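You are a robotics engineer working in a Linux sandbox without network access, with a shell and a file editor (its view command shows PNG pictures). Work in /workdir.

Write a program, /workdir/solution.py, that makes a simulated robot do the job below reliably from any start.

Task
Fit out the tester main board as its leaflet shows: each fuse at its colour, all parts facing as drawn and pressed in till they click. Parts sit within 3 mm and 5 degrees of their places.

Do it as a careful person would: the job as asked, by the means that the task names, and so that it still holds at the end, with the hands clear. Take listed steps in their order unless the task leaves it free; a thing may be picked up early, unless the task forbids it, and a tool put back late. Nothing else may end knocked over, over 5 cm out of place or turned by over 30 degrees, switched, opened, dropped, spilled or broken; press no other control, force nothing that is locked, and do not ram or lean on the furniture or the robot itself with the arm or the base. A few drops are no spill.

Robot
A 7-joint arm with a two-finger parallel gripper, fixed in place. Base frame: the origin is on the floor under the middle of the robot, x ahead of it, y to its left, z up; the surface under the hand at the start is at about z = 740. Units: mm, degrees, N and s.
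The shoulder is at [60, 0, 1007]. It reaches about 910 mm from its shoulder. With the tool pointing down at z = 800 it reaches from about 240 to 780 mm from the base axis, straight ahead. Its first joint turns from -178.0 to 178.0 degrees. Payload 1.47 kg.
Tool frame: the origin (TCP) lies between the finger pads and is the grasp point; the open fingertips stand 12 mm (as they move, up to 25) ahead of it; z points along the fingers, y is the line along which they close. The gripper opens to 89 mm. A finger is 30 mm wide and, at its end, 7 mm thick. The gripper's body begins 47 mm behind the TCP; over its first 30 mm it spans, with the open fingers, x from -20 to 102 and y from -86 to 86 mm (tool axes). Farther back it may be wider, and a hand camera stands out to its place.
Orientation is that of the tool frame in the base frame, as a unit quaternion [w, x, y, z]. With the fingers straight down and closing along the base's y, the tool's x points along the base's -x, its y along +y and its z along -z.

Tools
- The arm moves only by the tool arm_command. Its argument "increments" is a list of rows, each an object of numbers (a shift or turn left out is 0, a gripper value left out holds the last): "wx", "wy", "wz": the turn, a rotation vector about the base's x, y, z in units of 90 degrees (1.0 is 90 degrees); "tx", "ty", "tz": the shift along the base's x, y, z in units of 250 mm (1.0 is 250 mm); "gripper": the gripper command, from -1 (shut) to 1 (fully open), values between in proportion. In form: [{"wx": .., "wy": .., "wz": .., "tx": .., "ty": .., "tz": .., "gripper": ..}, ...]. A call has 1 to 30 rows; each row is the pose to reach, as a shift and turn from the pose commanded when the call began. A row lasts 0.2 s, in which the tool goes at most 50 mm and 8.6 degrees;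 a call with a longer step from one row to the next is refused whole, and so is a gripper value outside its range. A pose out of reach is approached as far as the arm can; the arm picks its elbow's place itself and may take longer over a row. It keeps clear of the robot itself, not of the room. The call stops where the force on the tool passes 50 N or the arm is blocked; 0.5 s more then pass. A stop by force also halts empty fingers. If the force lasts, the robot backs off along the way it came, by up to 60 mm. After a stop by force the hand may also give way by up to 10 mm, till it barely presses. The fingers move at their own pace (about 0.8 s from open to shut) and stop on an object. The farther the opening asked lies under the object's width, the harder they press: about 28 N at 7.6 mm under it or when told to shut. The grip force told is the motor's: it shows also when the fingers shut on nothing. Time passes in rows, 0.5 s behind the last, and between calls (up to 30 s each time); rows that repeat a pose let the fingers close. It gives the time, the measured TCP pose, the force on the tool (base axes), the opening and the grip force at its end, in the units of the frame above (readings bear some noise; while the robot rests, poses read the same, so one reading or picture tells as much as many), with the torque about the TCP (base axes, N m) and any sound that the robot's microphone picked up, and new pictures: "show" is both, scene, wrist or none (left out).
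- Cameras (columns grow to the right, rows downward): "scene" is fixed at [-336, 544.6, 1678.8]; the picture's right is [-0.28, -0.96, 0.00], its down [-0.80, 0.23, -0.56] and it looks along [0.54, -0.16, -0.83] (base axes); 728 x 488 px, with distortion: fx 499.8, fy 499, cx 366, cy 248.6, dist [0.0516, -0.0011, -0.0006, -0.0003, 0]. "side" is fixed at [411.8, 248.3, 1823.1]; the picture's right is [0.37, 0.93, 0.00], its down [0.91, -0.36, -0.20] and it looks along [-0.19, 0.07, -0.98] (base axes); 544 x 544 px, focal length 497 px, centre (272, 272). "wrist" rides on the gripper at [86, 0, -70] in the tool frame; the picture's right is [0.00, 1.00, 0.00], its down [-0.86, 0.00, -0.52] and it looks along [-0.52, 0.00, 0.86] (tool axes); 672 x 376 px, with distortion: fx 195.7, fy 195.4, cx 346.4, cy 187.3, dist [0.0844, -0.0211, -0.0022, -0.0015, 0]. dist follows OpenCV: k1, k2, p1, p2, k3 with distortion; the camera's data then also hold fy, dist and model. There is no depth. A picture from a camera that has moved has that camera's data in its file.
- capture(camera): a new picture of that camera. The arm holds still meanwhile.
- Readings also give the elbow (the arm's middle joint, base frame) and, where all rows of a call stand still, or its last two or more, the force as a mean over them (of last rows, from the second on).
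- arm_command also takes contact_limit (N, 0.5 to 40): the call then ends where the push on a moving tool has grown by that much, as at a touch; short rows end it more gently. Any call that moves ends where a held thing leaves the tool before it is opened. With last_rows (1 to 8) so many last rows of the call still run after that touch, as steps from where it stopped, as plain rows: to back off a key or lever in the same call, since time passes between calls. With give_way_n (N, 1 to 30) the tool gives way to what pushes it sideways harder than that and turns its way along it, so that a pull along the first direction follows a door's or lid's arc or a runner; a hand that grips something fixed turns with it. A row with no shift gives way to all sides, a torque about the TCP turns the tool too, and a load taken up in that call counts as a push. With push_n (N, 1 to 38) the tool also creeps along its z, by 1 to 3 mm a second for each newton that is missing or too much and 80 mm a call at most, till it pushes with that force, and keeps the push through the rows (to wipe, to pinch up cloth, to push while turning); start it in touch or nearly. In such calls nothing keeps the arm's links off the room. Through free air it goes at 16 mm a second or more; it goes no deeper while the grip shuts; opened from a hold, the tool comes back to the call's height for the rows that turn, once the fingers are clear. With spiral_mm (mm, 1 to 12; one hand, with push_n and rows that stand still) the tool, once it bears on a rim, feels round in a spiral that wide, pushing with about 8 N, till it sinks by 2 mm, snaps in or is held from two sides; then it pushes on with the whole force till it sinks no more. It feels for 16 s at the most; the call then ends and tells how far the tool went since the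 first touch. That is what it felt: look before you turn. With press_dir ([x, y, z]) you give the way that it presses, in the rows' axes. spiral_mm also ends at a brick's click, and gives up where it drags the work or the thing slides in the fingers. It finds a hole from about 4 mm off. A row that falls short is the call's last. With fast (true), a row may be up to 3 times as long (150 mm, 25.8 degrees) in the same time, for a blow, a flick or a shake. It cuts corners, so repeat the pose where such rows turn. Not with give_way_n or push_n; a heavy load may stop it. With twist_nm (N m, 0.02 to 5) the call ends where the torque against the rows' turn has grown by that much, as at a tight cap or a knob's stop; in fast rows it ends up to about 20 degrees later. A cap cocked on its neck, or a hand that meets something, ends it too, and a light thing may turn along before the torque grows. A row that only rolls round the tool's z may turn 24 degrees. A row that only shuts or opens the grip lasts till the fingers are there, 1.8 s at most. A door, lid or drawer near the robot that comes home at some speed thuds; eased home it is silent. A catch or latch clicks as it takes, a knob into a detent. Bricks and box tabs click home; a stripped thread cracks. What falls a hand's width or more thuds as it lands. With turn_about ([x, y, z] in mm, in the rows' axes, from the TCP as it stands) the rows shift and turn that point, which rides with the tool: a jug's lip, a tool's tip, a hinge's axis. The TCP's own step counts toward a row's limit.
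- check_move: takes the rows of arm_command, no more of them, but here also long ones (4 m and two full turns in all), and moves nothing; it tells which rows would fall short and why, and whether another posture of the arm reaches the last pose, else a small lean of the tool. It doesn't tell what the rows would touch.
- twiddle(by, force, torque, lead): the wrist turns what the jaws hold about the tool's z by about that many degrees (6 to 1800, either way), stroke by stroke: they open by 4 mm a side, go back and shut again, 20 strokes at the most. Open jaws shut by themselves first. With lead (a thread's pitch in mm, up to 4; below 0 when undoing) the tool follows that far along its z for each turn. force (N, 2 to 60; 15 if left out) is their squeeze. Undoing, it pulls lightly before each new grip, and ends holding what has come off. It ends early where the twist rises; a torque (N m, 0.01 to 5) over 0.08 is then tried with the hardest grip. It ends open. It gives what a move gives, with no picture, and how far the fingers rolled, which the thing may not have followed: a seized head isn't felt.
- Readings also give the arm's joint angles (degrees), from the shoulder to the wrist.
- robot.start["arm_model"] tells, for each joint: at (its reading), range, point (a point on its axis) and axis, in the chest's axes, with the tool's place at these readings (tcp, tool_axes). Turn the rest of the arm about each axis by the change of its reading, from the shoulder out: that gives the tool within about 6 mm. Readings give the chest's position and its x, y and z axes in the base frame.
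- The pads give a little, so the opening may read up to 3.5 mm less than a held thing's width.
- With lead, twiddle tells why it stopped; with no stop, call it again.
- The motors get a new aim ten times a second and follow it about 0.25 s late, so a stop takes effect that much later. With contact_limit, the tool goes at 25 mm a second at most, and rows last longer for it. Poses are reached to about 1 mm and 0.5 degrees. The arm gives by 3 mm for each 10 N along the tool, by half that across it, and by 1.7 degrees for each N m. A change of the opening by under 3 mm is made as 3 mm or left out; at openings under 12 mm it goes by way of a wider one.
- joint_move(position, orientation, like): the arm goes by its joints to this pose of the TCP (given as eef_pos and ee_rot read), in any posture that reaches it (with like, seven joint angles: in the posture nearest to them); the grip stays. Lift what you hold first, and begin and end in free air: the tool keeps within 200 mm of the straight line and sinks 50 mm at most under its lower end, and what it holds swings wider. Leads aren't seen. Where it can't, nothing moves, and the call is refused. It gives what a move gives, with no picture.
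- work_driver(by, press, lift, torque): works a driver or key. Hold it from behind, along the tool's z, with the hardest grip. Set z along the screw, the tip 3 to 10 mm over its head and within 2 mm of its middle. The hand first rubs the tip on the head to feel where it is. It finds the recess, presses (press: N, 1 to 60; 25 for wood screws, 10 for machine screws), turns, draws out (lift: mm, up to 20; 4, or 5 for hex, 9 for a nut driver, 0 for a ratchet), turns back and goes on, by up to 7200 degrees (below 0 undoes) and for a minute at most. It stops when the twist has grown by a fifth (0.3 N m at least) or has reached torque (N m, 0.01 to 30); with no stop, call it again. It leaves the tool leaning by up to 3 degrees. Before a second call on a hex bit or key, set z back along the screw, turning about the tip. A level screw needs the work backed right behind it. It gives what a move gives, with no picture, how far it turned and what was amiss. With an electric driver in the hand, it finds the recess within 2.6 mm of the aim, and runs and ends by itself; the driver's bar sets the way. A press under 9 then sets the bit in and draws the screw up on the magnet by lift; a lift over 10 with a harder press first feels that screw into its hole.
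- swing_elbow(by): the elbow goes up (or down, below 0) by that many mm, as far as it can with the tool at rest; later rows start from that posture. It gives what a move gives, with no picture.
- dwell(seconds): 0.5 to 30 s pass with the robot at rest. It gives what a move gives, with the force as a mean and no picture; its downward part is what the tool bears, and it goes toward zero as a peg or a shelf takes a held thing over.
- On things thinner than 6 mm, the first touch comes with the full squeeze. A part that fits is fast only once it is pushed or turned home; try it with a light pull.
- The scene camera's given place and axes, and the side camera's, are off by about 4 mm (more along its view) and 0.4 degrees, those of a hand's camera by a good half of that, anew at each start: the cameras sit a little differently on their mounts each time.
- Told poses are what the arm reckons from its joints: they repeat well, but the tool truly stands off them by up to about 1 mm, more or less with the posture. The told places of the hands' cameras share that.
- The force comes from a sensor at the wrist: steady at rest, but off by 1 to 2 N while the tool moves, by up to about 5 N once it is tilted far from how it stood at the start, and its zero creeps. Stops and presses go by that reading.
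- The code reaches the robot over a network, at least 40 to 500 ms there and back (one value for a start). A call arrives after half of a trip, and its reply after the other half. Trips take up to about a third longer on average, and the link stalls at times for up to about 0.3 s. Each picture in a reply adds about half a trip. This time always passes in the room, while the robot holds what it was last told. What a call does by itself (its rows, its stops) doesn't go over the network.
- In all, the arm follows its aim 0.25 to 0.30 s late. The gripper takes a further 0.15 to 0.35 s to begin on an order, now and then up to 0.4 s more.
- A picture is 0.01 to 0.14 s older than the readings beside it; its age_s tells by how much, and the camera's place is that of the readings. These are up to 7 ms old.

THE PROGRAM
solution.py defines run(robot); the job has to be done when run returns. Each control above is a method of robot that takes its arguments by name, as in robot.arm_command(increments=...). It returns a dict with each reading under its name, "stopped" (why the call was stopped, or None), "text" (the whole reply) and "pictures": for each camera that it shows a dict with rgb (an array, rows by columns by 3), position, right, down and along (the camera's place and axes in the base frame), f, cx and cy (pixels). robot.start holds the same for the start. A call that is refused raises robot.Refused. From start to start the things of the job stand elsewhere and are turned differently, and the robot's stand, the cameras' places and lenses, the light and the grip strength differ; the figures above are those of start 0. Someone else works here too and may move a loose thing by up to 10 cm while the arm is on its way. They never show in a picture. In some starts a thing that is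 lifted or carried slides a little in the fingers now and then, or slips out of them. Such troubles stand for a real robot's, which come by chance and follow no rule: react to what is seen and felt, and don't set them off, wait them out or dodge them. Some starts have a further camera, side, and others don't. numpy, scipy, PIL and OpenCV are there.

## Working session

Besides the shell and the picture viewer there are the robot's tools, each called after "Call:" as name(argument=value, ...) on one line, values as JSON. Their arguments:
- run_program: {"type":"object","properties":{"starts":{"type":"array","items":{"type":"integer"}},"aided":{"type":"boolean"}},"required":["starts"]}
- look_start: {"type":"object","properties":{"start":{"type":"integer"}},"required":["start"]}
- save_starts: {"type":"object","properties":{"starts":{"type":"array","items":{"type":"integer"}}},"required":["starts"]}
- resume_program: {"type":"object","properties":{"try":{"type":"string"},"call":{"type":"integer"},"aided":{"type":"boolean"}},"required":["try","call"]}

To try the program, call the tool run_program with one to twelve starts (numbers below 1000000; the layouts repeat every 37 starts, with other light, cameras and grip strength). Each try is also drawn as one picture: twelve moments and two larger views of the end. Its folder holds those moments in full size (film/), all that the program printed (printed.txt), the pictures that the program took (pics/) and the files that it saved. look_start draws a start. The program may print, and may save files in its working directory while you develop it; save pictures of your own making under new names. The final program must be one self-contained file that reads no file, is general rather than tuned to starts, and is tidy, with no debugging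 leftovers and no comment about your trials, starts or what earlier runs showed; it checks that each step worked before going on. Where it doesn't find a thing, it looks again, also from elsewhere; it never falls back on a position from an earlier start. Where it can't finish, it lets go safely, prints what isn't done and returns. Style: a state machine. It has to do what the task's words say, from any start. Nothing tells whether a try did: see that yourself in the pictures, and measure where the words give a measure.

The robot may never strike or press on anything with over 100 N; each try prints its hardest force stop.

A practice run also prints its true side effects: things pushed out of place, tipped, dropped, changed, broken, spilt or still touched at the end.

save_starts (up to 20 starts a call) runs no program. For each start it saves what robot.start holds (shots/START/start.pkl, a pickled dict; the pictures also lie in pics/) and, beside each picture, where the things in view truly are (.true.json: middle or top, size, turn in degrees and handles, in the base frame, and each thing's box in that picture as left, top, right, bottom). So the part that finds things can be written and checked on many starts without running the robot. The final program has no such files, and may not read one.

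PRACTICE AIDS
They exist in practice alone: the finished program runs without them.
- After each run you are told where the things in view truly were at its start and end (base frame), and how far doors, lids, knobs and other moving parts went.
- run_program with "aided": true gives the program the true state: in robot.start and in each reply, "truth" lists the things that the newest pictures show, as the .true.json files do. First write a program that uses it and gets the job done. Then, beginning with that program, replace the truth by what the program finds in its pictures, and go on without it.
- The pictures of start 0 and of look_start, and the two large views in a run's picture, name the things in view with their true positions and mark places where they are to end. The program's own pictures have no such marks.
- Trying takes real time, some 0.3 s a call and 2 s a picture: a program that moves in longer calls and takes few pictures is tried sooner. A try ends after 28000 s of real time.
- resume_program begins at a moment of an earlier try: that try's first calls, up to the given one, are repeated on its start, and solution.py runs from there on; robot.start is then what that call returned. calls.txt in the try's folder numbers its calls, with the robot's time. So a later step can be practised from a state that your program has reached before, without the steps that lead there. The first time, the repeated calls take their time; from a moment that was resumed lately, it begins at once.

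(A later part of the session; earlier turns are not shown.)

View /workdir/runs/057_start160/film.png

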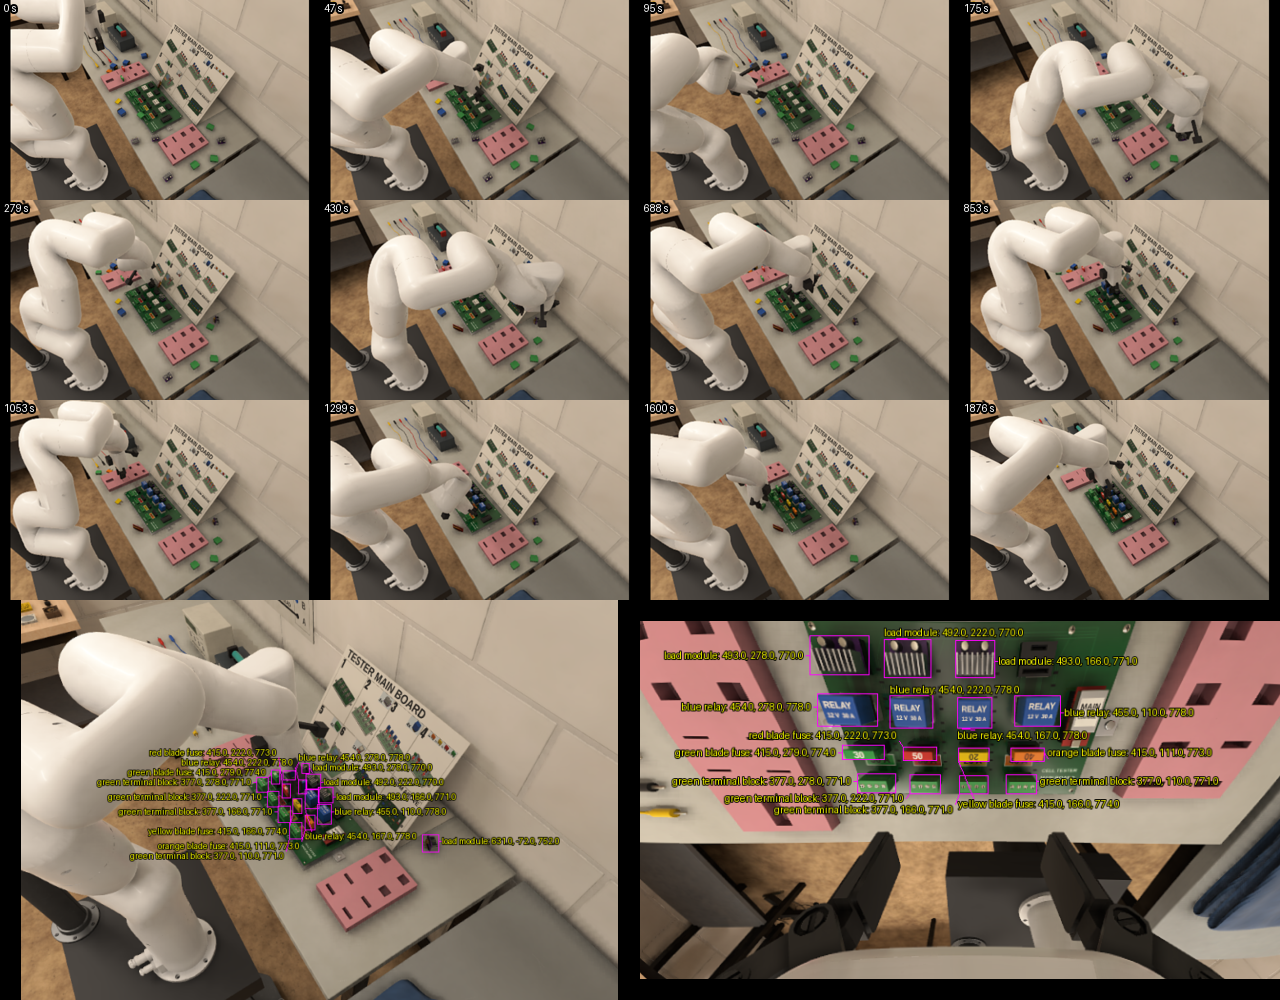

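```bash
cd /workdir && ls src; cat src/60*.py
```

```text
10_math.py
15_paint.py
16_paint.py
20_shape.py
22_models.py
24_relief.py
30_view.py
32_bench.py
34_parts.py
40_arm.py
50_plan.py
60_job.py


# ---------------------------------------------------------------- the job

BOARD_HEIGHT = 754
TABLE_VIEWS = [((side * x, y, 205), 20 * (-1) ** (x // 120), 25)
               for side, y in ((1, -120), (-1, 30)) for x in range(-360, 361, 120)]
CORNER_VIEWS = [((x, y, 190), 0, 50) for x, y in ((-350, 40), (-260, 70), (260, 70), (350, 40))]
BOARD_VIEWS = [((-60, 0, 165), 90, 0), ((-60, -130, 200), 0, 45), ((60, -130, 200), 0, 45),
               ((60, 0, 165), -90, 0), ((0, 40, 170), 0, 0)]


def viewpoint(eye, yaw, lean):
    """The tool's pose that has the camera at `eye`; at yaw 0 that is on the leaflet's side of the hand."""
    R = about(Z, yaw) @ about(X, lean) @ about(Z, -90) @ DOWNWARD
    return pose(R, eye - R @ LENS[:3, 3])


def close_viewpoints(point):
    """Poses of the tool from which the camera sees a point from near by."""
    tools = np.array([viewpoint(point, yaw, lean) for yaw in range(0, 360, 30) for lean in (-10, 15, 40)])
    rays = 140 * unit(np.array([(side, -0.15, 1) for side in (-0.45, 0.45)])) @ LENS[:3, :3].T
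    return np.concatenate([tools @ pose(p=-ray) for ray in rays])


def on_board(part):
    return abs(part.middle[0]) < 150 and -92 < part.middle[1] < 120


def beside(part, others):
    return any(other is not part and norm(other.middle - part.middle) < 75 for other in others)


class Job:
    """The state machine: each state is a method that gives the next state."""
    MOST_TROUBLES, MOST_SURVEYS, MOST_MOVES = 40, 12, 20

    def __init__(self, robot):
        self.robot, self.arm, self.scene = robot, Arm(robot), Scene()
        self.steps, self.suspects, self.hidden = list(STEPS), [], []
        self.plan, self.way_back, self.offset, self.idle_force = None, None, np.eye(4), np.zeros(3)
        self.troubles = self.setbacks = self.surveys = self.tries = self.checks = 0
        self.surveyed = self.holding = False

    def run(self):
        state = self.find_board
        while state:
            try:
                state = state()
            except (Trouble, self.robot.Refused) as trouble:
                print(f"{state.__name__}: {trouble}")
                self.troubles, self.setbacks = self.troubles + 1, self.setbacks + 1
                state = self.recover if self.troubles < self.MOST_TROUBLES + 3 else None
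        undone = [f"{len(seats)} {kind.name}" for kind in KINDS if (seats := self.scene.free_seats(kind))]
        print("Not fitted: " + ", ".join(undone) if undone else "All parts are fitted.")

    # ------------------------------------------------------------ looking

    def relief(self):
        return self.arm.relief(self.scene.obstacles(*[self.plan.part] if self.holding else []))

    def tour(self, stations, shift=(0, 0, 0)):
        """Views from some stations, or from as near to each as the arm gets."""
        views, relief, changes = [], self.relief(), grid(range(-60, 240, 30), (0, -50, 50, -100, 100))
        self.arm.rise(relief)
        self.arm.grip(89)
        for eye, yaw, lean in stations:
            inward = self.arm.inward(eye)
            tools = [viewpoint(np.add(eye, shift) + pull * inward, yaw + spin, lean) for pull, spin in changes]
            if self.arm.aim(tools, relief, abs(changes) @ (1 / 25, 1 / 100 if lean == 25 else 1 / 15)):
                views.append(self.arm.look())
        return views

    def circle(self, point, count=3):
        """Close views of a point from different sides."""
        views, relief, tools = [], self.relief(), close_viewpoints(point)
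        self.arm.rise(relief)
        self.arm.grip(89)
        while len(views) < count and len(tools) and self.arm.aim(tools, relief):
            views.append(self.arm.look())
            tools = tools[unit((tools @ LENS)[:, :3, 3] - point) @ unit(views[-1].eye - point) < 0.8]
        return views

    def find_board(self):
        """Finds the board roughly in the first pictures, else in more that the hand takes all round."""
        views = [View.of(picture, np.eye(4)) for picture in self.robot.start["pictures"].values()]
        start, axis = self.arm.tool, self.arm.model.shoulder * (1, 1, 0)
        for angle in (0, 30, -30, 60, -60, 90, -90):
            if angle:
                goal = pose(about(Z, angle), axis) @ pose(p=-axis) @ start
                self.arm.swing_to(goal, np.add(self.robot.start["joint angles"], angle * np.eye(7)[0]))
                views.append(self.arm.look())
            board = spot_board(views, BOARD_HEIGHT)
            if board is not None:
                self.arm.use_bench(board)
                return self.survey
        print("The board was not found.")

    def settle_frames(self, views):
        """Fixes the colour balance, the camera's seat and the bench frame from the first views."""
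        gain = GREY / np.median(np.concatenate([table_colours(view) for view in views]), 0)
        for view in views:
            balance(view, gain)
        board, mount, agreement = calibrate(views, slide_to_fit(views, BOARD, np.eye(4), 10))
        self.arm.use_bench(self.arm.bench @ board)
        if agreement < 0.6:
            raise Trouble("the board does not show clearly")
        self.arm.gain, self.arm.mount = gain, mount
        for view in views:
            view.camera = inv(board) @ view.camera @ mount

    def survey(self):
        """Looks over the whole bench, each time from other places, and lists the loose things anew."""
        self.surveys += 1
        if self.surveys > self.MOST_SURVEYS:
            return self.finish
        shift = about(Z, 137 * self.surveys) @ (35, 0, -15) * (self.surveys > 1)
        views = self.tour(TABLE_VIEWS + CORNER_VIEWS + BOARD_VIEWS, shift)
        if self.arm.gain is None:
            self.settle_frames(views)
        self.scene.start_over(views)
        self.surveyed, self.setbacks, self.suspects = True, 0, []
        return self.choose

    def examine(self):
        """Looks closely at a place where things may not be as they were thought to be."""
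        point = self.suspects.pop()
        self.scene.revise(self.circle(point), point)
        self.setbacks += 0.1
        return self.choose

    # ------------------------------------------------------------ deciding

    def next_plan(self, due):
        """The first good plan for the parts on the board and those that are due, else the best one."""
        loose = [part for part in self.scene.loose() if part.moves < self.MOST_MOVES]
        seats = {part: self.scene.open_seats(part) for part in due}
        planners = [Planner(self.arm, self.scene, part, True) for part in loose if on_board(part)]
        planners += [Planner(self.arm, self.scene, part) for part in loose if seats.get(part) and not on_board(part)]
        best = None
        for planner in planners:
            best = best_plan([best, planner.find_picks().plan(seats.get(planner.part, []))])
            if best and best.score > -1.5:
                return best
        if not best or best.score < -6:
            neighbours = [part for part in loose if part.moves < 2 and beside(part, [each.part for each in planners])]
            cost = 8 + 4 * min([planner.part.moves for planner in planners] + [5])
            plans = [Planner(self.arm, self.scene, part, True).find_picks().shifting(cost) for part in neighbours]
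            plans += [way(planner) for planner in planners for way in (Planner.fetching, Planner.dragging)]
            best = best_plan([best] + plans)
        return best

    def choose(self):
        """Picks the next thing to do, going by the leaflet's steps."""
        if self.troubles >= self.MOST_TROUBLES:
            return self.finish
        if self.suspects:
            return self.examine
        lost = any(self.scene.missing(kind) > 0 for step in self.steps for kind in step)
        if lost and not self.surveyed and self.surveys < self.MOST_SURVEYS / 2 or self.setbacks >= 3:
            return self.survey
        while self.steps and not any(map(self.scene.free_seats, self.steps[0])):
            self.steps.pop(0)
        if not self.steps:
            return self.check
        for part in self.scene.loose():
            seat = self.scene.seat_under(part)
            if seat is not None and not part.pressed:
                self.plan = Plan(part, np.zeros((), GRASP), seat, seat, (None, None))
                return self.press
        due = [part for part in self.scene.loose() if part.kind in self.steps[0]]
        self.plan = self.next_plan(due)
        if self.plan and not self.plan.part.doubtful:
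            return self.approach
        unsure = [self.plan.part] if self.plan else [part for part in due if not part.examined]
        for part in unsure:
            self.suspects.append(part.middle)
            part.examined = True
        if unsure:
            return self.choose
        self.tries += 1
        if self.tries < 3:
            return self.survey
        self.steps, self.tries = self.steps[1:], 0
        return self.choose

    # ------------------------------------------------------------ handling a part

    def approach(self):
        """Goes over the part and makes sure that it still lies there, unless it has proved hidden from there."""
        arm, part, grasp, relief = self.arm, self.plan.part, self.plan.grasp, self.relief()
        part.failed_grasps.append(part.pose @ grasp["pose"])
        arm.rise(relief)
        arm.grip(grasp["opening"])
        if not arm.travel(arm.over(backed(part.pose @ grasp["pose"]), relief), self.plan.pick_posture, relief):
            self.setbacks += 0.5
            return self.choose
        before = part.pose
        if not self.scene.confirm(part, arm.look()) and all(norm(part.middle - place) > 4 for place in self.hidden):
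            self.suspects.append(part.middle)
            self.hidden.append(part.middle)
            part.failed_grasps.pop()
            self.setbacks += 0.5
            return self.choose
        if norm((part.pose - before)[:3, 3]) > 2.5 or angle_between(part.pose, before) > 6:
            self.suspects.append(part.middle)
            part.failed_grasps.pop()
            self.setbacks += 0.25
            return self.choose
        return getattr(self, self.plan.manner)

    def drag(self):
        """Slides a part along under the tips of the shut fingers."""
        arm, plan, part = self.arm, self.plan, self.plan.part
        self.suspects.append(part.middle)
        part.moves += 1
        if not 1 < arm.ease_to(lifted(part.pose @ plan.grasp["pose"], -5), 3, Z) < 8:
            raise Trouble(f"the fingertips missed the {part.kind.name}")
        held = inv(part.pose) @ arm.tool
        arm.nudge(-1.5 * Z)
        arm.line(plan.goal @ held, 6, contact_limit=9)
        self.scene.put(part, arm.tool @ inv(held))
        self.suspects[-1], self.tries = part.middle, 0
        arm.line(lifted(arm.tool, 30), 8)
        return self.choose

    def pick(self):
        arm, part, grasp = self.arm, self.plan.part, self.plan.grasp
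        self.idle_force = arm.force
        if arm.ease_to(part.pose @ grasp["pose"], 4) > 2.5:
            raise Trouble(f"the fingers met something on their way to the {part.kind.name}")
        arm.grip(0)
        if arm.width < 4:
            raise Trouble(f"the fingers missed the {part.kind.name}")
        grasp["pose"] = inv(part.pose) @ arm.tool
        self.way_back = Plan(part, grasp, part.pose, None, (arm.joints, arm.joints))
        self.holding, self.surveyed, self.tries, part.moves = True, False, 0, part.moves + 1
        arm.load = apply(inv(grasp["pose"]), part.shape.skin(4.5)[0])
        return self.lift if self.scene.wedge(part) is None else self.hang

    def hang(self):
        """Lets a foam hang on the part that is wedged in it, low over its own place, till it has slid off.

        The part may also slide in the fingers, so the hand goes higher by and by.
        """
        arm, part = self.arm, self.plan.part
        depth = FOAM_TOP - apply(part.pose, part.kind.pin_ends)[:, 2].min()
        low = lifted(self.scene.wedge(part) @ arm.tool, depth + 4)
        self.suspects.append(low[:3, 3])
        arm.line(lifted(arm.tool, depth + 4), 4, contact_limit=7)
        for cycle in range(45):
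            arm.line(lifted(low, 3 * min(cycle, 4)), 4, contact_limit=7)
            for _ in range(min(cycle, 4)):
                arm.wait(30)
            if not any(self.foam_follows(lifted(low, height)) for height in (30, 50)):
                return self.carry
        part.moves += 8
        self.give_up()

    def foam_follows(self, goal):
        """Lifts the held part to a pose and sees whether a foam has left the table."""
        self.arm.line(goal, 4)
        return self.scene.stray_pink(self.arm.look()) > 2000

    def lift(self):
        """Lifts the gripped part; where it catches under something, tries again a little to the side."""
        arm, planner = self.arm, Planner(self.arm, self.scene, self.plan.part)
        start, height = arm.tool, 1.5
        for shift in [planner.slide_out(), *planner.sidesteps()]:
            if shift.any():
                arm.line(pose(p=(*shift, height)) @ start, 4, contact_limit=6)
            if not arm.line(backed(arm.tool), 6, contact_limit=7):
                return self.carry if abs(arm.width - self.plan.grasp["width"] + 0.3) <= 2 else self.put_aside
            height = max(height, (arm.tool - start)[2, 3] - 2.5)
        return self.pull if on_board(planner.part) else self.give_up()

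    def pull(self):
        """Draws out a part that is jammed on the board with a steady pull, to which it yields slowly."""
        arm, start = self.arm, self.plan.part.pose @ self.plan.grasp["pose"]
        for step in range(130):
            felt, risen = arm.force - self.idle_force, (arm.tool - start)[2, 3]
            if risen > 14 and felt[2] > -6:
                return self.put_aside
            if risen < step / 15 - 2:
                break
            if felt[2] < -25:
                arm.wait(8)
            else:
                arm.nudge(np.r_[np.clip(felt[:2] / 6, -1, 1), 2.2])
        self.give_up()

    def give_up(self):
        """Has a part that does not come up let go of where it is."""
        self.plan = self.way_back
        raise Trouble(f"the {self.plan.part.kind.name} does not come up")

    def put_aside(self):
        """Plans to set down a part that may sit askew in the fingers."""
        self.plan.grasp["width"] = np.nan
        self.plan = Planner(self.arm, self.scene, self.plan.part, True).holding(self.plan).shifting() or self.way_back
        return self.carry

    def carry(self):
        plan, relief = self.plan, self.relief()
        if self.arm.travel(self.arm.over(backed(plan.goal @ plan.grasp["pose"]), relief), plan.place_posture, relief):
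            return self.set_down if np.isnan(plan.grasp["width"]) or plan is self.way_back else self.align
        if plan is self.way_back:
            raise Trouble(f"there is no way to carry the {plan.part.kind.name}")
        return self.rethink

    def rethink(self):
        """Plans anew for the part in the hand; failing that, it goes back to where it lay."""
        plan, self.tries = self.plan, self.tries + 1
        planner = Planner(self.arm, self.scene, plan.part, True).holding(plan)
        self.plan = self.tries < 4 and planner.plan([] if plan.seat is None else [plan.seat]) or self.way_back
        return self.carry

    def align(self):
        """Sees how the part sits in the fingers and, over a seat, just where the board is."""
        arm, plan, part = self.arm, self.plan, self.plan.part
        view, tool = arm.look(fingers_hidden=False), arm.tool
        bodies = self.scene.bodies(part) + [(finger_shape(round(arm.width)), tool)]
        expected = tool @ inv(plan.grasp["pose"])
        fit = fit_in_hand(part.kind, view, bodies, expected, tool)
        if fit.quality < 0.35 * part.kind.believable:
            if plan.seat is not None:
                raise Trouble(f"the {part.kind.name} does not show in the fingers")
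            self.suspects.append(plan.goal[:3, 3])
            return self.set_down
        grasp = inv(fit.pose) @ tool
        slid, turned = norm((grasp - plan.grasp["pose"])[:3, 3]), angle_between(grasp, plan.grasp["pose"])
        plan.grasp["pose"], arm.load = grasp, apply(inv(grasp), part.shape.skin(4.5)[0])
        if 15 < turned < 165:
            return self.put_aside
        if slid > 3 or turned > 7:
            return self.rethink
        if plan.seat is None:
            return self.set_down
        patch = view.patch(plan.seat[:3, 3], 100, 1.2).against(bodies + [(part.shape, fit.pose)])
        self.offset = align_edges(BOARD, [patch], np.eye(4), FREE[:2], (2, 2))[0]
        return self.insert

    def insert(self):
        """Lowers the pins into their slots, feeling for them if need be, and pushes till the part clicks.

        A fuse would turn in the fingers if it were rubbed over its holder, so it is dabbed on instead.
        """
        arm, plan, part = self.arm, self.plan, self.plan.part
        home, fuse = self.offset @ plan.goal @ plan.grasp["pose"], part.kind in FUSES
        pins, floor = -part.shape.bounds[0, 2], home[2, 3]
        entered = floor + (pins - 2.5 if fuse else pins / 2 + 2)
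        if arm.ease_to(lifted(home, pins + 3), 4, Z) > 4:
            raise Trouble(f"something is in the way of the {part.kind.name}")
        clicks = arm.clicks
        for shift in (0, 1.2, -1.2, 2.4, -2.4) if fuse else (0,):
            if shift:
                arm.nudge(2.5 * Z)
            arm.nudge((pose(p=(0, shift, pins + 1.5)) @ home - arm.tool)[:3, 3])
            zero = arm.force
            arm.push_down(entered, 6 if fuse else 13, zero)
            if arm.clicks > clicks or arm.tool[2, 3] < entered:
                break
        if not fuse and arm.clicks == clicks and arm.tool[2, 3] > entered:
            arm.feel_in()
        if arm.clicks == clicks and arm.tool[2, 3] < entered:
            arm.push_down(floor - 3, 30, zero)
        stands = -2 < arm.tool[2, 3] - floor < 7 if fuse else arm.tool[2, 3] < entered
        if arm.clicks > clicks or stands:
            self.release()
            if arm.clicks == clicks:
                return self.press
            part.seat, self.setbacks = plan.seat, 0
            return self.choose
        self.tries += 1
        if self.tries > 2:
            if part.fit.lead < 250:
                part.pose, self.way_back.goal = part.pose @ HALF_TURN, self.way_back.goal @ HALF_TURN
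                self.way_back.grasp["pose"] = HALF_TURN @ self.way_back.grasp["pose"]
            raise Trouble(f"the {part.kind.name} does not go in")
        if arm.line(lifted(arm.tool, 30), 12):
            raise Trouble(f"the {part.kind.name} did not come up")
        return self.align

    def press(self):
        """Presses a part that stands in its seat home with the shut fingers."""
        arm, part, seat, relief = self.arm, self.plan.part, self.plan.seat, self.relief()
        part.pressed = True
        arm.rise(relief)
        arm.grip(0)
        top = seat[:3, 3] + (part.shape.bounds[1, 2] + finger_tip(0)) * Z
        if arm.aim(pose(about(Z, np.arange(0, 360, 90)) @ DOWNWARD, top), relief, (0, 1, 0, 1)):
            goal = pose(arm.tool[:3, :3], top)
            arm.ease_to(lifted(goal, 8), 4)
            arm.nudge(np.zeros(3))
            clicks = arm.clicks
            arm.push_down(top[2] - 3, 32, arm.force)
            if arm.clicks > clicks or abs(arm.tool[2, 3] - top[2]) < 1.6:
                part.seat, part.pose = seat, seat
            arm.line(lifted(arm.tool, 30), 12)
        if part.seat is None:
            self.suspects.append(part.middle)
        return self.choose

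    def set_down(self):
        plan = self.plan
        left = self.arm.ease_to(lifted(plan.goal @ plan.grasp["pose"], -4), 3)
        if left > 12 and plan is not self.way_back:
            raise Trouble(f"something is in the way of the {plan.part.kind.name}")
        self.release()
        if np.isnan(plan.grasp["width"]) or plan is self.way_back or not 1.5 < left < 6.5:
            self.suspects.append(plan.part.middle)
        else:
            plan.part.pose = at_rest(plan.part.shape, plan.goal)[0]
        return self.choose

    def release(self):
        """Lets go of the part at the plan's goal and draws the hand away."""
        arm, plan = self.arm, self.plan
        arm.grip(max(plan.grasp["span"], arm.width) + Planner.RELEASE)
        self.holding, self.tries, arm.load = False, 0, arm.load[:0]
        self.scene.put(plan.part, plan.goal)
        if arm.line(backed(arm.tool), 8) or not arm.rise(self.relief()):
            raise Trouble("stopped while drawing the hand away")

    def recover(self):
        """Takes a held part back to where it lay; otherwise draws the hand away, to look at the place."""
        arm, place = self.arm, self.arm.tool[:3, 3] * (1, 1, 0)
        if self.holding and arm.width > 4:
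            self.suspects.append(self.plan.goal[:3, 3])
            if self.plan is not self.way_back:
                self.plan = self.way_back
                return self.carry
            arm.ease_to(lifted(arm.tool, TABLE - arm.tool[2, 3]), 3)
        if self.holding:
            self.scene.drop(self.plan.part)
        self.holding, arm.load = False, arm.load[:0]
        if arm.width > 4:
            arm.grip(arm.width + 6)
        arm.line(backed(arm.tool), 8)
        if not self.surveys or self.arm.gain is None:
            return self.survey
        self.suspects.append(place)
        return self.choose

    # ------------------------------------------------------------ ending

    def check(self):
        """Looks the board over; parts that do not show in their seats count as loose again."""
        self.checks += 1
        views = self.tour(BOARD_VIEWS)
        wrong = [part for part in self.scene.parts if part.seat is not None and not self.scene.in_seat(part, views)]
        for part in wrong:
            print(f"A {part.kind.name} does not sit right.")
            part.seat, part.pressed = None, False
            self.suspects.append(part.middle)
        self.steps = list(STEPS)
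        return self.choose if wrong and self.checks < 3 else self.finish

    def finish(self):
        """Takes the open hand well clear of the board."""
        self.arm.rise(self.relief())
        self.arm.grip(89)
        self.arm.line(lifted(self.arm.tool, max(0, 150 - self.arm.tool[2, 3])))


def run(robot):
    Job(robot).run()
```

```bash
cd /workdir && grep -n "WORKTOP\|LEAFLET\|WALL" src/*.py; cat src/34*.py; cat dev/rp.py | head -60
```

```text
src/22_models.py:37:LEAFLET = Shape(box("anything", span(0, 420), (0, 1), (-5, 297)))
src/22_models.py:38:LEAFLET_POSE = pose(about(X, -29.8), (0, 109.5, TABLE + 5))
src/22_models.py:45:FIXTURES = [(BENCH, np.eye(4)), (BOARD, np.eye(4)), (LEAFLET, LEAFLET_POSE)]
src/22_models.py:53:WORKTOP = (-440, -195), (405, 215)
src/34_parts.py:115:    x, y, _ = apply(inv(LEAFLET_POSE), point[None])[0]
src/34_parts.py:240:    def discover(self, views, low=WORKTOP[0], high=WORKTOP[1]):
src/34_parts.py:295:        self.discover(views, np.maximum(point[:2] - 130, WORKTOP[0]), np.minimum(point[:2] + 130, WORKTOP[1]))


# ---------------------------------------------------------------- finding the parts

FACES = turn([0 * X, 90 * X, -90 * X, 180 * X, 90 * Y, -90 * Y])
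QUARTER_TURNS = (about(Z, np.arange(4) * 90)[:, None] @ FACES).reshape(-1, 3, 3)


class Fit:
    """A pose of a shape and how well it explains some pictures.

    `colours` and `edges` tell how well each match; `lead` is its score's lead over other ways to lie.
    """

    def __init__(self, shape, patches, T, moves, reaches=(3, 2, 2)):
        self.pose, self.edges = align_edges(shape, patches, T, moves, reaches)
        (evidence,), (self.area,) = evidence_for(shape, patches, self.pose[None], 1.2)
        self.colours = evidence / (self.area + 50)
        self.score, self.lead = evidence + 2.5 * self.edges * shape.typical_area, 0

    @property
    def quality(self):
        return self.colours + 2.5 * self.edges


def evidence_for(shape, patches, poses, step):
    """The evidence for poses, less a penalty for reaching into the fixtures, and the area shown."""
    score, area = np.sum([patch.match(shape, poses, step) for patch in patches], axis=0) / len(patches)
    under = TABLE - 1 - shape.lowest(poses)
    inside = -2 - ground().gap(poses, shape.core, Relief.TIGHT)
    return score - 60 * np.maximum(np.maximum(under, inside), 0), area


def improve(shape, patches, poses, moves, step=2.5, rounds=6):
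    return climb(lambda tries: evidence_for(shape, patches, tries, step)[0], poses, moves, shape.middle, rounds)


def distinct(poses, scores, count, angle):
    """The best poses that differ from one another."""
    chosen = []
    for i in np.argsort(-scores)[:600]:
        if len(chosen) < count and np.all((angle_between(poses[chosen], poses[i]) > angle)
                                          | (norm(poses[chosen, :3, 3] - poses[i, :3, 3], axis=1) > 9)):
            chosen.append(i)
    return poses[chosen]


def at_rest(shape, T):
    """The nearest pose in which the shape rests on a level top, and the moves that keep it so."""
    downs = shape.rests @ T[:3, :3].T
    T = nudged(T, np.r_[0, 0, 0, rotvec(swing(downs[downs[:, 2].argmin()], -Z))], shape.middle)
    gap = shape.lowest(T) - TABLE
    return (lifted(T, -gap), SLIDE) if gap < 5 else (T, LEVEL)


def judge(kind, patches, poses, trust=0):
    """The best fit near some poses: as they are, turned back to front, or laid to rest.

    Fits that face as the first pose does have their score raised by `trust`.
    """
    shape, first = kind.shape, poses[0]
    if not kind.reversible:
        poses = np.concatenate([poses, poses @ HALF_TURN])
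    poses = distinct(*improve(shape, patches, poses, 1.3 * FREE), 4, 15)
    fits = [Fit(shape, patches, T, FREE) for T in poses]
    for T, moves in [at_rest(shape, fit.pose) for fit in fits]:
        fits.append(Fit(shape, patches, improve(shape, patches, T[None], moves)[0][0], moves))
        fits[-1].score *= 1.03
    for fit in fits:
        fit.score += trust * (kind.turned(fit.pose, first) < 60)
    best = max(fits, key=lambda fit: fit.score)
    best.lead = best.score - max([0] + [fit.score for fit in fits if kind.turned(fit.pose, best.pose) > 30])
    return best


def search(kind, patches, point):
    """The best fit of a kind of part near a point, however it may lie; None if nothing comes close."""
    shape, rng = kind.shape, np.random.default_rng(1)
    body = shape.corners[0].mean(0)
    level = (about(Z, np.arange(0, 360, 12))[:, None] @ FACES).reshape(-1, 3, 3)
    R = np.concatenate([np.tile(level, (6, 1, 1)), Rotation.random(2000, random_state=1).as_matrix()])
    poses = pose(R, point + rng.normal(size=(len(R), 3)) * 3.5 - R @ body)
    poses = distinct(poses, evidence_for(shape, patches[:4], poses, 4.5)[0], 40, 25)
    poses, scores = improve(shape, patches[:4], poses, 4 * FREE, 4.5, 7)
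    if scores.max() < 200:
        return None
    rolled = poses[scores.argmax()] @ pose(QUARTER_TURNS, shape.middle - QUARTER_TURNS @ shape.middle)
    poses = np.concatenate([distinct(poses, scores, 8, 25), rolled])
    return judge(kind, patches, distinct(*improve(shape, patches, poses, 2.5 * FREE, 3.5), 4, 25))


def fit_in_hand(kind, view, bodies, expected, tool):
    """The fit of a held part where it is expected, unless it is clearly back to front or has slid.

    One view tells little along its line of sight, so a part is taken to slide along the fingers only.
    """
    shape, (_, y, z) = kind.shape, tool[:3, :3].T
    middle = apply(expected, shape.middle[None])[0]
    patches = [view.patch(middle, 42, 2).against(bodies)]
    across = np.c_[[np.cross(y, unit(middle - view.eye)), 0.2 * y], np.zeros((2, 3))]
    along_pads = np.c_[[0.2 * y, z, 0 * y], np.outer((0, 0, 3), y)]
    still, reversed_fit = (Fit(shape, patches, T, across) for T in (expected, expected @ HALF_TURN))
    seeds = distinct(*improve(shape, patches, np.array([expected] * 4), 3 * along_pads, 2.5, 8), 2, 8)
    rivals = [(reversed_fit, 0.3)]
    for fit in (Fit(shape, patches, T, along_pads) for T in seeds):
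        straight = (fit.pose - expected)[:3, 3] @ z > 2.5 and angle_between(fit.pose, expected) < 4
        rivals.append((fit, 0.45 if straight else 0.93))
    better = [fit for fit, lead in rivals if fit.score > still.score + lead * shape.typical_area]
    return max([still] + better, key=lambda fit: fit.score)


def plausible(part):
    """Whether a part can be where it seems to be, and is neither drawn on the leaflet nor the plug of a lead."""
    point = part.middle
    x, y, _ = apply(inv(LEAFLET_POSE), point[None])[0]
    free = Relief([(SURROUNDINGS, np.eye(4))]).gap(pose(p=point * (1, 1, 0)), TABLE * Z[None], Relief.TIGHT) >= 0
    plug = point[0] < LEAD_ENDS and abs(point[1] - LEAD_ROWS.get(part.kind.paint, np.inf)) < 20
    return free and not plug and (abs(x) > 195 or y < -3)


class Part:
    """A part on the bench: where it lies, the views taken since it got there, its seat once it is in."""

    def __init__(self, kind, fit, views):
        self.kind, self.shape, self.fit, self.pose, self.views = kind, kind.shape, fit, fit.pose, list(views)
        self.seat, self.examined, self.pressed = None, False, False
        self.moves, self.places, self.failed_grasps = 0, [], []

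    @property
    def doubtful(self):
        return not self.examined and (self.fit.lead < 250 or self.fit.quality < 1.3 * self.kind.believable)

    @property
    def middle(self):
        return apply(self.pose, self.shape.middle[None])[0]


class Scene:
    """What is known to stand on the bench."""

    def __init__(self):
        self.foams, self.foam_homes = [(shape, pose(p=place)) for shape, place in FOAMS], None
        self.parts, self.gone = [], []

    def bodies(self, *without):
        return FIXTURES + self.foams + [(part.shape, part.pose) for part in self.parts if part not in without]

    def obstacles(self, *without):
        """The bodies and the test leads, which are loose and end short of any part that lies among them."""
        x, y, _ = np.concatenate([np.zeros((0, 3))] + [apply(part.pose, part.shape.wire(5)[0]) for part in self.parts]).T
        ends = [(round(np.min(x[abs(y - row) < 8] - 12, initial=LEAD_ENDS)), row, 0) for row in LEAD_ROWS.values()]
        return self.bodies(*without) + [(LEAD, pose(p=end)) for end in ends]

    def loose(self):
        return [part for part in self.parts if part.seat is None]

    def free_seats(self, kind):
        return [seat for seat in kind.seats if not any(part.seat is seat for part in self.parts)]

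    def open_seats(self, part):
        """The free seats for a part on which no other part lies."""
        others = Relief([(other.shape, other.pose) for other in self.loose() if other is not part])
        return [seat for seat in self.free_seats(part.kind) if others.gap(seat, part.shape.skin(4.5)[0], Relief.SNUG) > 0]

    def missing(self, kind):
        return len(kind.seats) - sum(part.kind is kind for part in self.parts)

    def wedge(self, part):
        """For a part with pins stuck in a foam beside its pockets, the move that takes that foam home."""
        for (shape, T), home, pockets in zip(self.foams, self.foam_homes, POCKETS):
            ends = apply(inv(T) @ part.pose, part.kind.pin_ends)
            in_foam = ((ends > shape.bounds[0]) & (ends < shape.bounds[1] + Z)).all(1)
            in_pocket = (abs(ends[:, None, :2] - pockets[:, :2]) < pockets[:, 2:] / 2 + 2.5).all(2).any(1)
            if part.pose[2, 2] > 0.85 and (in_foam & ~in_pocket).mean() > 0.2:
                return home @ inv(T)

    def stray_pink(self, view):
        """How many pixels of a view are pink, lit or shaded, where no foam that lies on the table can show."""
        foams = [(shape, slide_to_fit([view], shape, T, 7) if view.spots(T[:3, 3])[1] else T) for shape, T in self.foams]
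        _, red, blue = np.moveaxis(tones(view.rgb), -1, 0)
        stray = (abs(red - 0.38) < 0.2) & (blue > 0) & (view.draw(foams)[1] != PAINT["pink"])
        return cv2.erode(np.uint8(stray & (view.blind == 0)), np.ones((5, 5), np.uint8)).sum()

    def seat_under(self, part):
        """The free seat in which a part stands, if any."""
        for seat in self.free_seats(part.kind):
            if norm((part.pose - seat)[:3, 3] * (2, 2, 1)) < 6.5 and part.kind.turned(part.pose, seat) < 12:
                return seat

    def drop(self, part):
        """Forgets where a part is."""
        self.parts.remove(part)
        self.gone.append(part)

    def recall(self, part):
        """Gives a part that has been found anew the history of the nearest one of its kind that was lost."""
        lost = [old for old in self.gone if old.kind is part.kind]
        if lost:
            old = min(lost, key=lambda old: norm(old.middle - part.middle))
            part.moves, part.places, part.failed_grasps = old.moves, old.places, old.failed_grasps
            part.pressed = old.pressed
            self.gone.remove(old)

    def patches(self, views, point, without=None):
        """Cut-outs round a point from the nearest views that show it, each from another side."""
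        chosen = []
        for view in nearest_views(views, point, 12):
            if len(chosen) < 6 and all(unit(view.eye - point) @ unit(other.eye - point) < 0.99 for other in chosen):
                chosen.append(view)
        return [view.patch(point, 42, 1.5).against(self.bodies(without)) for view in chosen]

    def refit(self, part, toppled=False):
        """Fits a part to its views anew, if it may have toppled also in all other ways to lie."""
        patches = self.patches(part.views, part.middle, part)
        if patches:
            part.fit = judge(part.kind, patches, part.pose[None], 300 * (part.moves > 0))
            rival = toppled and search(part.kind, patches, part.middle)
            if rival and rival.score > part.fit.score + 100:
                part.fit = rival
            part.pose = part.fit.pose

    def votes(self, views, points, paints):
        """How far the views agree that each point has each paint, where nothing known has it."""
        total, count = np.zeros((len(points), len(paints))), np.ones((len(points), 1))
        for view in views:
            spot, shown = view.spots(points)
            if shown.any():
                depth, gain = view.evidence(self.bodies(), paints)
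                gain = cv2.GaussianBlur(np.maximum(gain, 0), (0, 0), 2).reshape(gain.shape)
                shown &= view.local(points)[:, 2] < depth[spot]
                weight = (shown * (200 / norm(points - view.eye, axis=1)) ** 2)[:, None]
                total, count = total + weight * np.sqrt(gain[spot] / 3), count + weight
        return total / count

    def wanted(self, kind):
        """Whether parts of a kind are missing, not counting those that fit badly."""
        sure = [part for part in self.parts if part.kind is kind and part.fit.quality > 1.4 * kind.believable]
        return self.missing(kind) > 0 or len(sure) < len(kind.seats)

    def discover(self, views, low=WORKTOP[0], high=WORKTOP[1]):
        """Adds the missing parts that the views show between two corners of the bench."""
        kinds, known = [kind for kind in KINDS if self.missing(kind) > 0], len(self.parts)
        paints = sorted({kind.paint for kind in KINDS})
        points = grid(np.arange(low[0], high[0], 5), np.arange(low[1], high[1], 5), np.arange(TABLE + 4, 46, 5))
        votes, searches = self.votes(views, points, paints), 0
        while searches < 50:
            votes[:, [not any(self.wanted(kind) for kind in kinds if kind.paint == paint) for paint in paints]] = 0
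            i, j = np.unravel_index(votes.argmax(), votes.shape)
            if votes[i, j] < 0.27:
                break
            likely = [kind for kind in kinds if votes[i, paints.index(kind.paint)] > 0.6 * votes[i, j]]
            votes[norm(points - points[i], axis=1) < 16, j] = 0
            patches = self.patches(views, points[i])
            if not patches or np.median([patch.central(paints[j]) for patch in patches]) < 0.5:
                continue
            searches += 1
            fits = [(search(kind, patches, points[i]), kind) for kind in likely]
            fit, kind = max(fits, key=lambda found: found[0].score if found[0] else 0)
            if fit and fit.quality > kind.believable:
                part = Part(kind, fit, views)
                if plausible(part):
                    self.parts.append(part)
                near = abs(apply(inv(fit.pose), points) - kind.shape.middle) - kind.shape.size / 2
                votes[near.max(1) < 4] = 0
                votes[near.max(1) < 14, j] *= 0.6
        for part in self.parts[known:]:
            self.refit(part)
        for part in sorted(self.parts[known:], key=lambda part: part.fit.quality):
            if self.missing(part.kind) < 0 or part.fit.quality < part.kind.believable:
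                self.parts.remove(part)
        for part in self.parts[known:]:
            self.recall(part)

    def start_over(self, views):
        """Finds the foams anew, and all loose parts but those that show where they were put."""
        self.foams = [(shape, slide_to_fit(views, shape, T, 14)) for shape, T in self.foams]
        self.foam_homes = self.foam_homes or [T for _, T in self.foams]
        for part in self.loose():
            if not (part.moves and self.shows(part, views)):
                self.drop(part)
        self.discover(views)

    def revise(self, views, point):
        """Refits or drops the loose things near a point, and finds those that have come there."""
        for i, (shape, T) in enumerate(self.foams):
            if len(views) > 1 and (abs(apply(inv(T), point[None])) < shape.size / 2)[0, :2].all():
                self.foams[i] = shape, slide_to_fit(views, shape, T, 7)
        for part in self.loose():
            if norm((part.middle - point)[:2]) < 60 and len(self.patches(views, part.middle, part)) > 1:
                part.views = views + [view for view in part.views if self.shows(part, views)]
                self.refit(part, norm((part.middle - point)[:2]) < 25)
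                if part.fit.quality < 1.3 * part.kind.believable:
                    self.drop(part)
        known = len(self.parts)
        self.discover(views, np.maximum(point[:2] - 130, WORKTOP[0]), np.minimum(point[:2] + 130, WORKTOP[1]))
        for part in self.parts[known:] + [part for part in self.parts if norm((part.middle - point)[:2]) < 30]:
            part.examined = norm((part.middle - point)[:2]) < 60

    def shows(self, part, views):
        """Whether some views show a part just where it is thought to be."""
        patches = self.patches(views, part.middle, part)
        fit = patches and Fit(part.shape, patches, part.pose, FREE)
        return bool(fit) and fit.quality > 1.2 * part.kind.believable and norm((fit.pose - part.pose)[:3, 3]) < 2

    def confirm(self, part, view):
        """Whether one view shows a part about where it is thought to be; if so, corrects its place."""
        patches = self.patches([view], part.middle, part)
        if not patches:
            return False
        slid = improve(part.shape, patches, part.pose[None], 2 * SLIDE)[0][0]
        fits = [Fit(part.shape, patches, T, SLIDE) for T in (part.pose, slid)]
        fit = fits[int(fits[1].score > 1.1 * fits[0].score)]
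        if fit.quality > part.kind.believable:
            part.pose, part.views = fit.pose, part.views + [view]
        return fit.quality > part.kind.believable

    def put(self, part, T):
        """Notes that a part has been moved; it then comes first in the list."""
        part.places.append(part.pose)
        part.pose, part.views, part.failed_grasps, part.examined, part.pressed = T, [], [], True, False
        self.parts.insert(0, self.parts.pop(self.parts.index(part)))

    def in_seat(self, part, views):
        """Whether some views show a part right down in its seat and facing as it should."""
        patches = self.patches(views, part.middle, part)
        if not patches:
            return True
        fit, *rivals = (Fit(part.shape, patches, T, FREE) for T in (part.pose, part.pose @ HALF_TURN, lifted(part.pose, 4)))
        best = max([fit] + [rival for rival in rivals if rival.score > 1.1 * fit.score], key=lambda fit: fit.score)
        return (best.quality > 0.6 * part.kind.believable and norm((best.pose - part.seat)[:3, 3]) < 2.6
                and part.kind.turned(best.pose, part.seat) < 8)
from det import *
from PIL import Image
class Run:
    def __init__(s,d):
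        s.d=sorted(glob.glob(f'/workdir/runs/{d}*'))[0]; s.E=[]; f=open(s.d+'/events.pkl','rb')
        while True:
            try: s.E.append(pickle.load(f))
            except Exception: break
        s.files=[f for f in sorted(glob.glob(s.d+'/pics/*_wrist.png'),key=lambda f:int(f.split('/')[-1].split('_')[0])) if not f.endswith('/000_wrist.png')]
        s.looks={e['n']:e for e in s.E if e['tag']=='look'}; s.first=next((e for e in s.E if e['tag']=='survey'),None)
    def view(s,n):
        e=s.looks[n]; f=s.files[n-1]; p=json.load(open(f[:-3]+'json')); p['rgb']=np.array(Image.open(f).convert('RGB'))
        c=e if e['gain'] is not None else s.first
        v=View.of(p,inv(c['bench'])); v.camera=v.camera@c['mount']; v.hide_hand(e['width'] if e['hidden'] else None,inv(LENS@c['mount'])); balance(v,c['gain']); v.n=n; return v
    def scene(s,e):
        sc=Scene(); sc.foams=[(S,T) for (S,_),T in zip(FOAMS,e['foams'])]; sc.foam_homes=list(e['foams']); sc.parts=[mkpart(KINDS[k],T) for k,T,_ in e['parts']]
        for p,(k,T,seated) in zip(sc.parts,e['parts']):
            if seated: p.seat=min(p.kind.seats,key=lambda S:norm((S-T)[:3,3]))
        return sc,(None if e['part'] is None else sc.parts[e['part']])
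    def inhand(s,n):
        e=next(e for e in s.E if e['tag']=='inhand' and e['n']==n); sc,p=s.scene(e); v=s.view(n)
        return e,p,v,sc.bodies(p)+[(finger_shape(round(e['width'])),e['tool'])]
def show(p,k=2): return cv2.resize((255*(p.rgb.clip(0,255)/255)**.75).astype(np.uint8),None,fx=k,fy=k,interpolation=cv2.INTER_CUBIC)
if __name__=='__main__':
    r=Run(sys.argv[2]); ims=[]
    for n in map(int,sys.argv[3:]):
        if sys.argv[1]=='h':
            e,p,v,b=r.inhand(n); q=v.patch(apply(e['expected'],p.shape.middle[None])[0],32,3).against(b)
            ims+=[show(q,1),overlay(q,p.shape,e['expected'],1),overlay(q,p.shape,e['fit'],1)]
        elif sys.argv[1]=='p':
            e=r.looks[n]; sc,p=r.scene(e); q=r.view(n).patch(p.middle,48,2).against(sc.bodies(p)); ims+=[show(q,1),overlay(q,p.shape,p.pose,1)]
        else: ims.append(show(r.view(n),1))
    sheet(ims,2 if sys.argv[1]=='f' else 6,'/tmp/a.png')
Wedged fuse hang tests: start 9 creeps 0.012 mm/s/N quietly (foam share ~1N); starts 1, 7: gripped fuse chatters, slides 10-22 mm in the pads (1 rose 3.5mm per try). Seams run along foam y.
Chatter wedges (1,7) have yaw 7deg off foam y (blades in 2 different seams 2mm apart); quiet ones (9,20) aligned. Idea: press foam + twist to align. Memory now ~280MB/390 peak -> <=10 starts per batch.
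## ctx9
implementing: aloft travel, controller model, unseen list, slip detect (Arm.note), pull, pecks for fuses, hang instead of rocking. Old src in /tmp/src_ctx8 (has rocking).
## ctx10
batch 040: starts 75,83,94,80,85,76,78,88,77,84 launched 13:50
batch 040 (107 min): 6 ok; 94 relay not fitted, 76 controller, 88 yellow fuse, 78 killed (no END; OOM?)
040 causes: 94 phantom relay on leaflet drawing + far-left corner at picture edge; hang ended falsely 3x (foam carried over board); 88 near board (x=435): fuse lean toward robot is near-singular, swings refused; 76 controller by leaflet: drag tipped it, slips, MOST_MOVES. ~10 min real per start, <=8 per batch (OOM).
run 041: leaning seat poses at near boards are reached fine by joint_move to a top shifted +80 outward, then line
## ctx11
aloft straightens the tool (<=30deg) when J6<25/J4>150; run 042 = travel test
batch 043 (layouts 15-19,22,7,20) launched 15:59; hang uses stray_pink
043 crashed (numpy bool); 044 = same starts, launched 16:06
044: 7/8 ok; 118 (layout 7) wedge slips 20x no progress
## ctx12
batch 047 = starts 134,136,137,125,113,124,112,117 launched 17:55
047: 7/8 ok; 112 (layout 1) green fuse not fitted, terminal 'in the way' x10
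048: rocking 45deg (x-grip, 1 s steps) fails: fuse stays upright, ejected sideways. Next: A presses foam, B closes on cap end (sustained)
049: single finger pressing at opening 72 folds inward at 12 N
051: y-grip hang test (was never finished in 036/037)
051: y-grip full squeeze frees layout 1 (slides 7-10mm in pads -> hang higher); layout 7 still slips
## ctx13
052: y-grip hang 3/3 on layout 1, 9 and 20 ok (took 50 min real!). 053/054 = CLEAN build on 27..36, launched 21:03
053 (clean, 27-31): 5/5 by truth, 71 min. next 054 = 32-36 launched 22:15
054 (clean 32-36): 32,34 ok; 33,35,36 FAIL at relay step. 7/10. at 23:31
fixed: leads model, WORKTOP, wedge for all kinds, survey cap. 055 = short dev test 33,35,36. Then CLEAN (-f) 5+5 fresh numbers; must end by 02:00
```

```bash
cd /workdir && awk '{print}' runs/057_start160/calls.txt | cut -c1-150 | sed -n '150,420p' | awk 'NR%1==0' | grep -n "joint_move\|capture" | head -5; head -3 runs/057_start160/calls.txt | cut -c1-300; ls runs/057_start160/pics/*.png | wc -l; cat dev/sur2.py; cat dev/sur.py
```

```text
13:162 247.0 s joint_move
15:164 248.8 s capture
21:170 260.2 s joint_move
23:172 261.7 s capture
42:191 288.7 s joint_move
1 1.6 s arm_command
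2 4.7 s joint_move
3 5.9 s arm_command
172
from rp import *
def ray(v,px): px=np.array(px); d=v.rays[int(px[1]),int(px[0])]; return v.camera[:3,:3]@d
def onz(v,px,z): d=ray(v,px); return v.eye+d*(z-v.eye[2])/d[2]
for n,px in ((0,(517,372)),(1,(538,415)),(2,(589,397)),(9,(617,380)),(10,(577,394)),(13,(569,454)),(20,(544,410))):
    s=pickle.load(open(f'../shots/{n}/start.pkl','rb')); v=View.of(s['pictures']['scene'],np.eye(4)); print(n,onz(v,px,745),'yaw',rotvec(C[n][0][:3,:3])[2].round(), 'sh',apply(inv(C[n][0]),np.array([[60,0,1007.]]))[0].round())
s=pickle.load(open(f'../shots/0/start.pkl','rb')); a=View.of(s['pictures']['side'],np.eye(4)); b=View.of(s['pictures']['scene'],np.eye(4))
for z in (700,745,790): print(z,onz(a,(163,181),z),onz(b,(517,372),z))
print([k for k in s if k not in ('pictures','text','arm_model')]); print(s['text'][-700:])
# shirt: orthophotos from survey views at several heights
ims=[]
for n in (0,4,21):
    B,m=C[n]; V=load(n,inv(B),m); V=sorted(V,key=lambda v:-v.eye[0])[:4]
    for z in (-14,10,35,60):
        O=[from_above(v,np.arange(350,750,1.4),np.arange(200,-360,-1.4),z).swapaxes(0,1) for v in V]; W=sum((o.sum(2,keepdims=True)>0) for o in O)
        ims.append((sum(O)/np.maximum(W,1)).clip(0,255).astype(np.uint8))
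sheet(ims[:8],4,'/tmp/a.png')
from rp import *
ims=[]
for n in STARTS:
    s=pickle.load(open(f'../shots/{n}/start.pkl','rb')); v=View.of(s['pictures']['scene'],inv(C[n][0])); im=s['pictures']['scene']['rgb'].copy()
    for a,b in (((400,-185),(400,260)),((400,-185),(-600,-185))):
        P=v.project(np.linspace((*a,TABLE),(*b,TABLE),30)); [cv2.circle(im,tuple(p.astype(int)),2,(255,0,0),-1) for p in P]
    cv2.putText(im,str(n),(10,40),0,1.3,(255,255,0),3); ims.append(cv2.resize(im,(486,326),interpolation=cv2.INTER_AREA))
sheet(ims,3,'/tmp/a.png')
```

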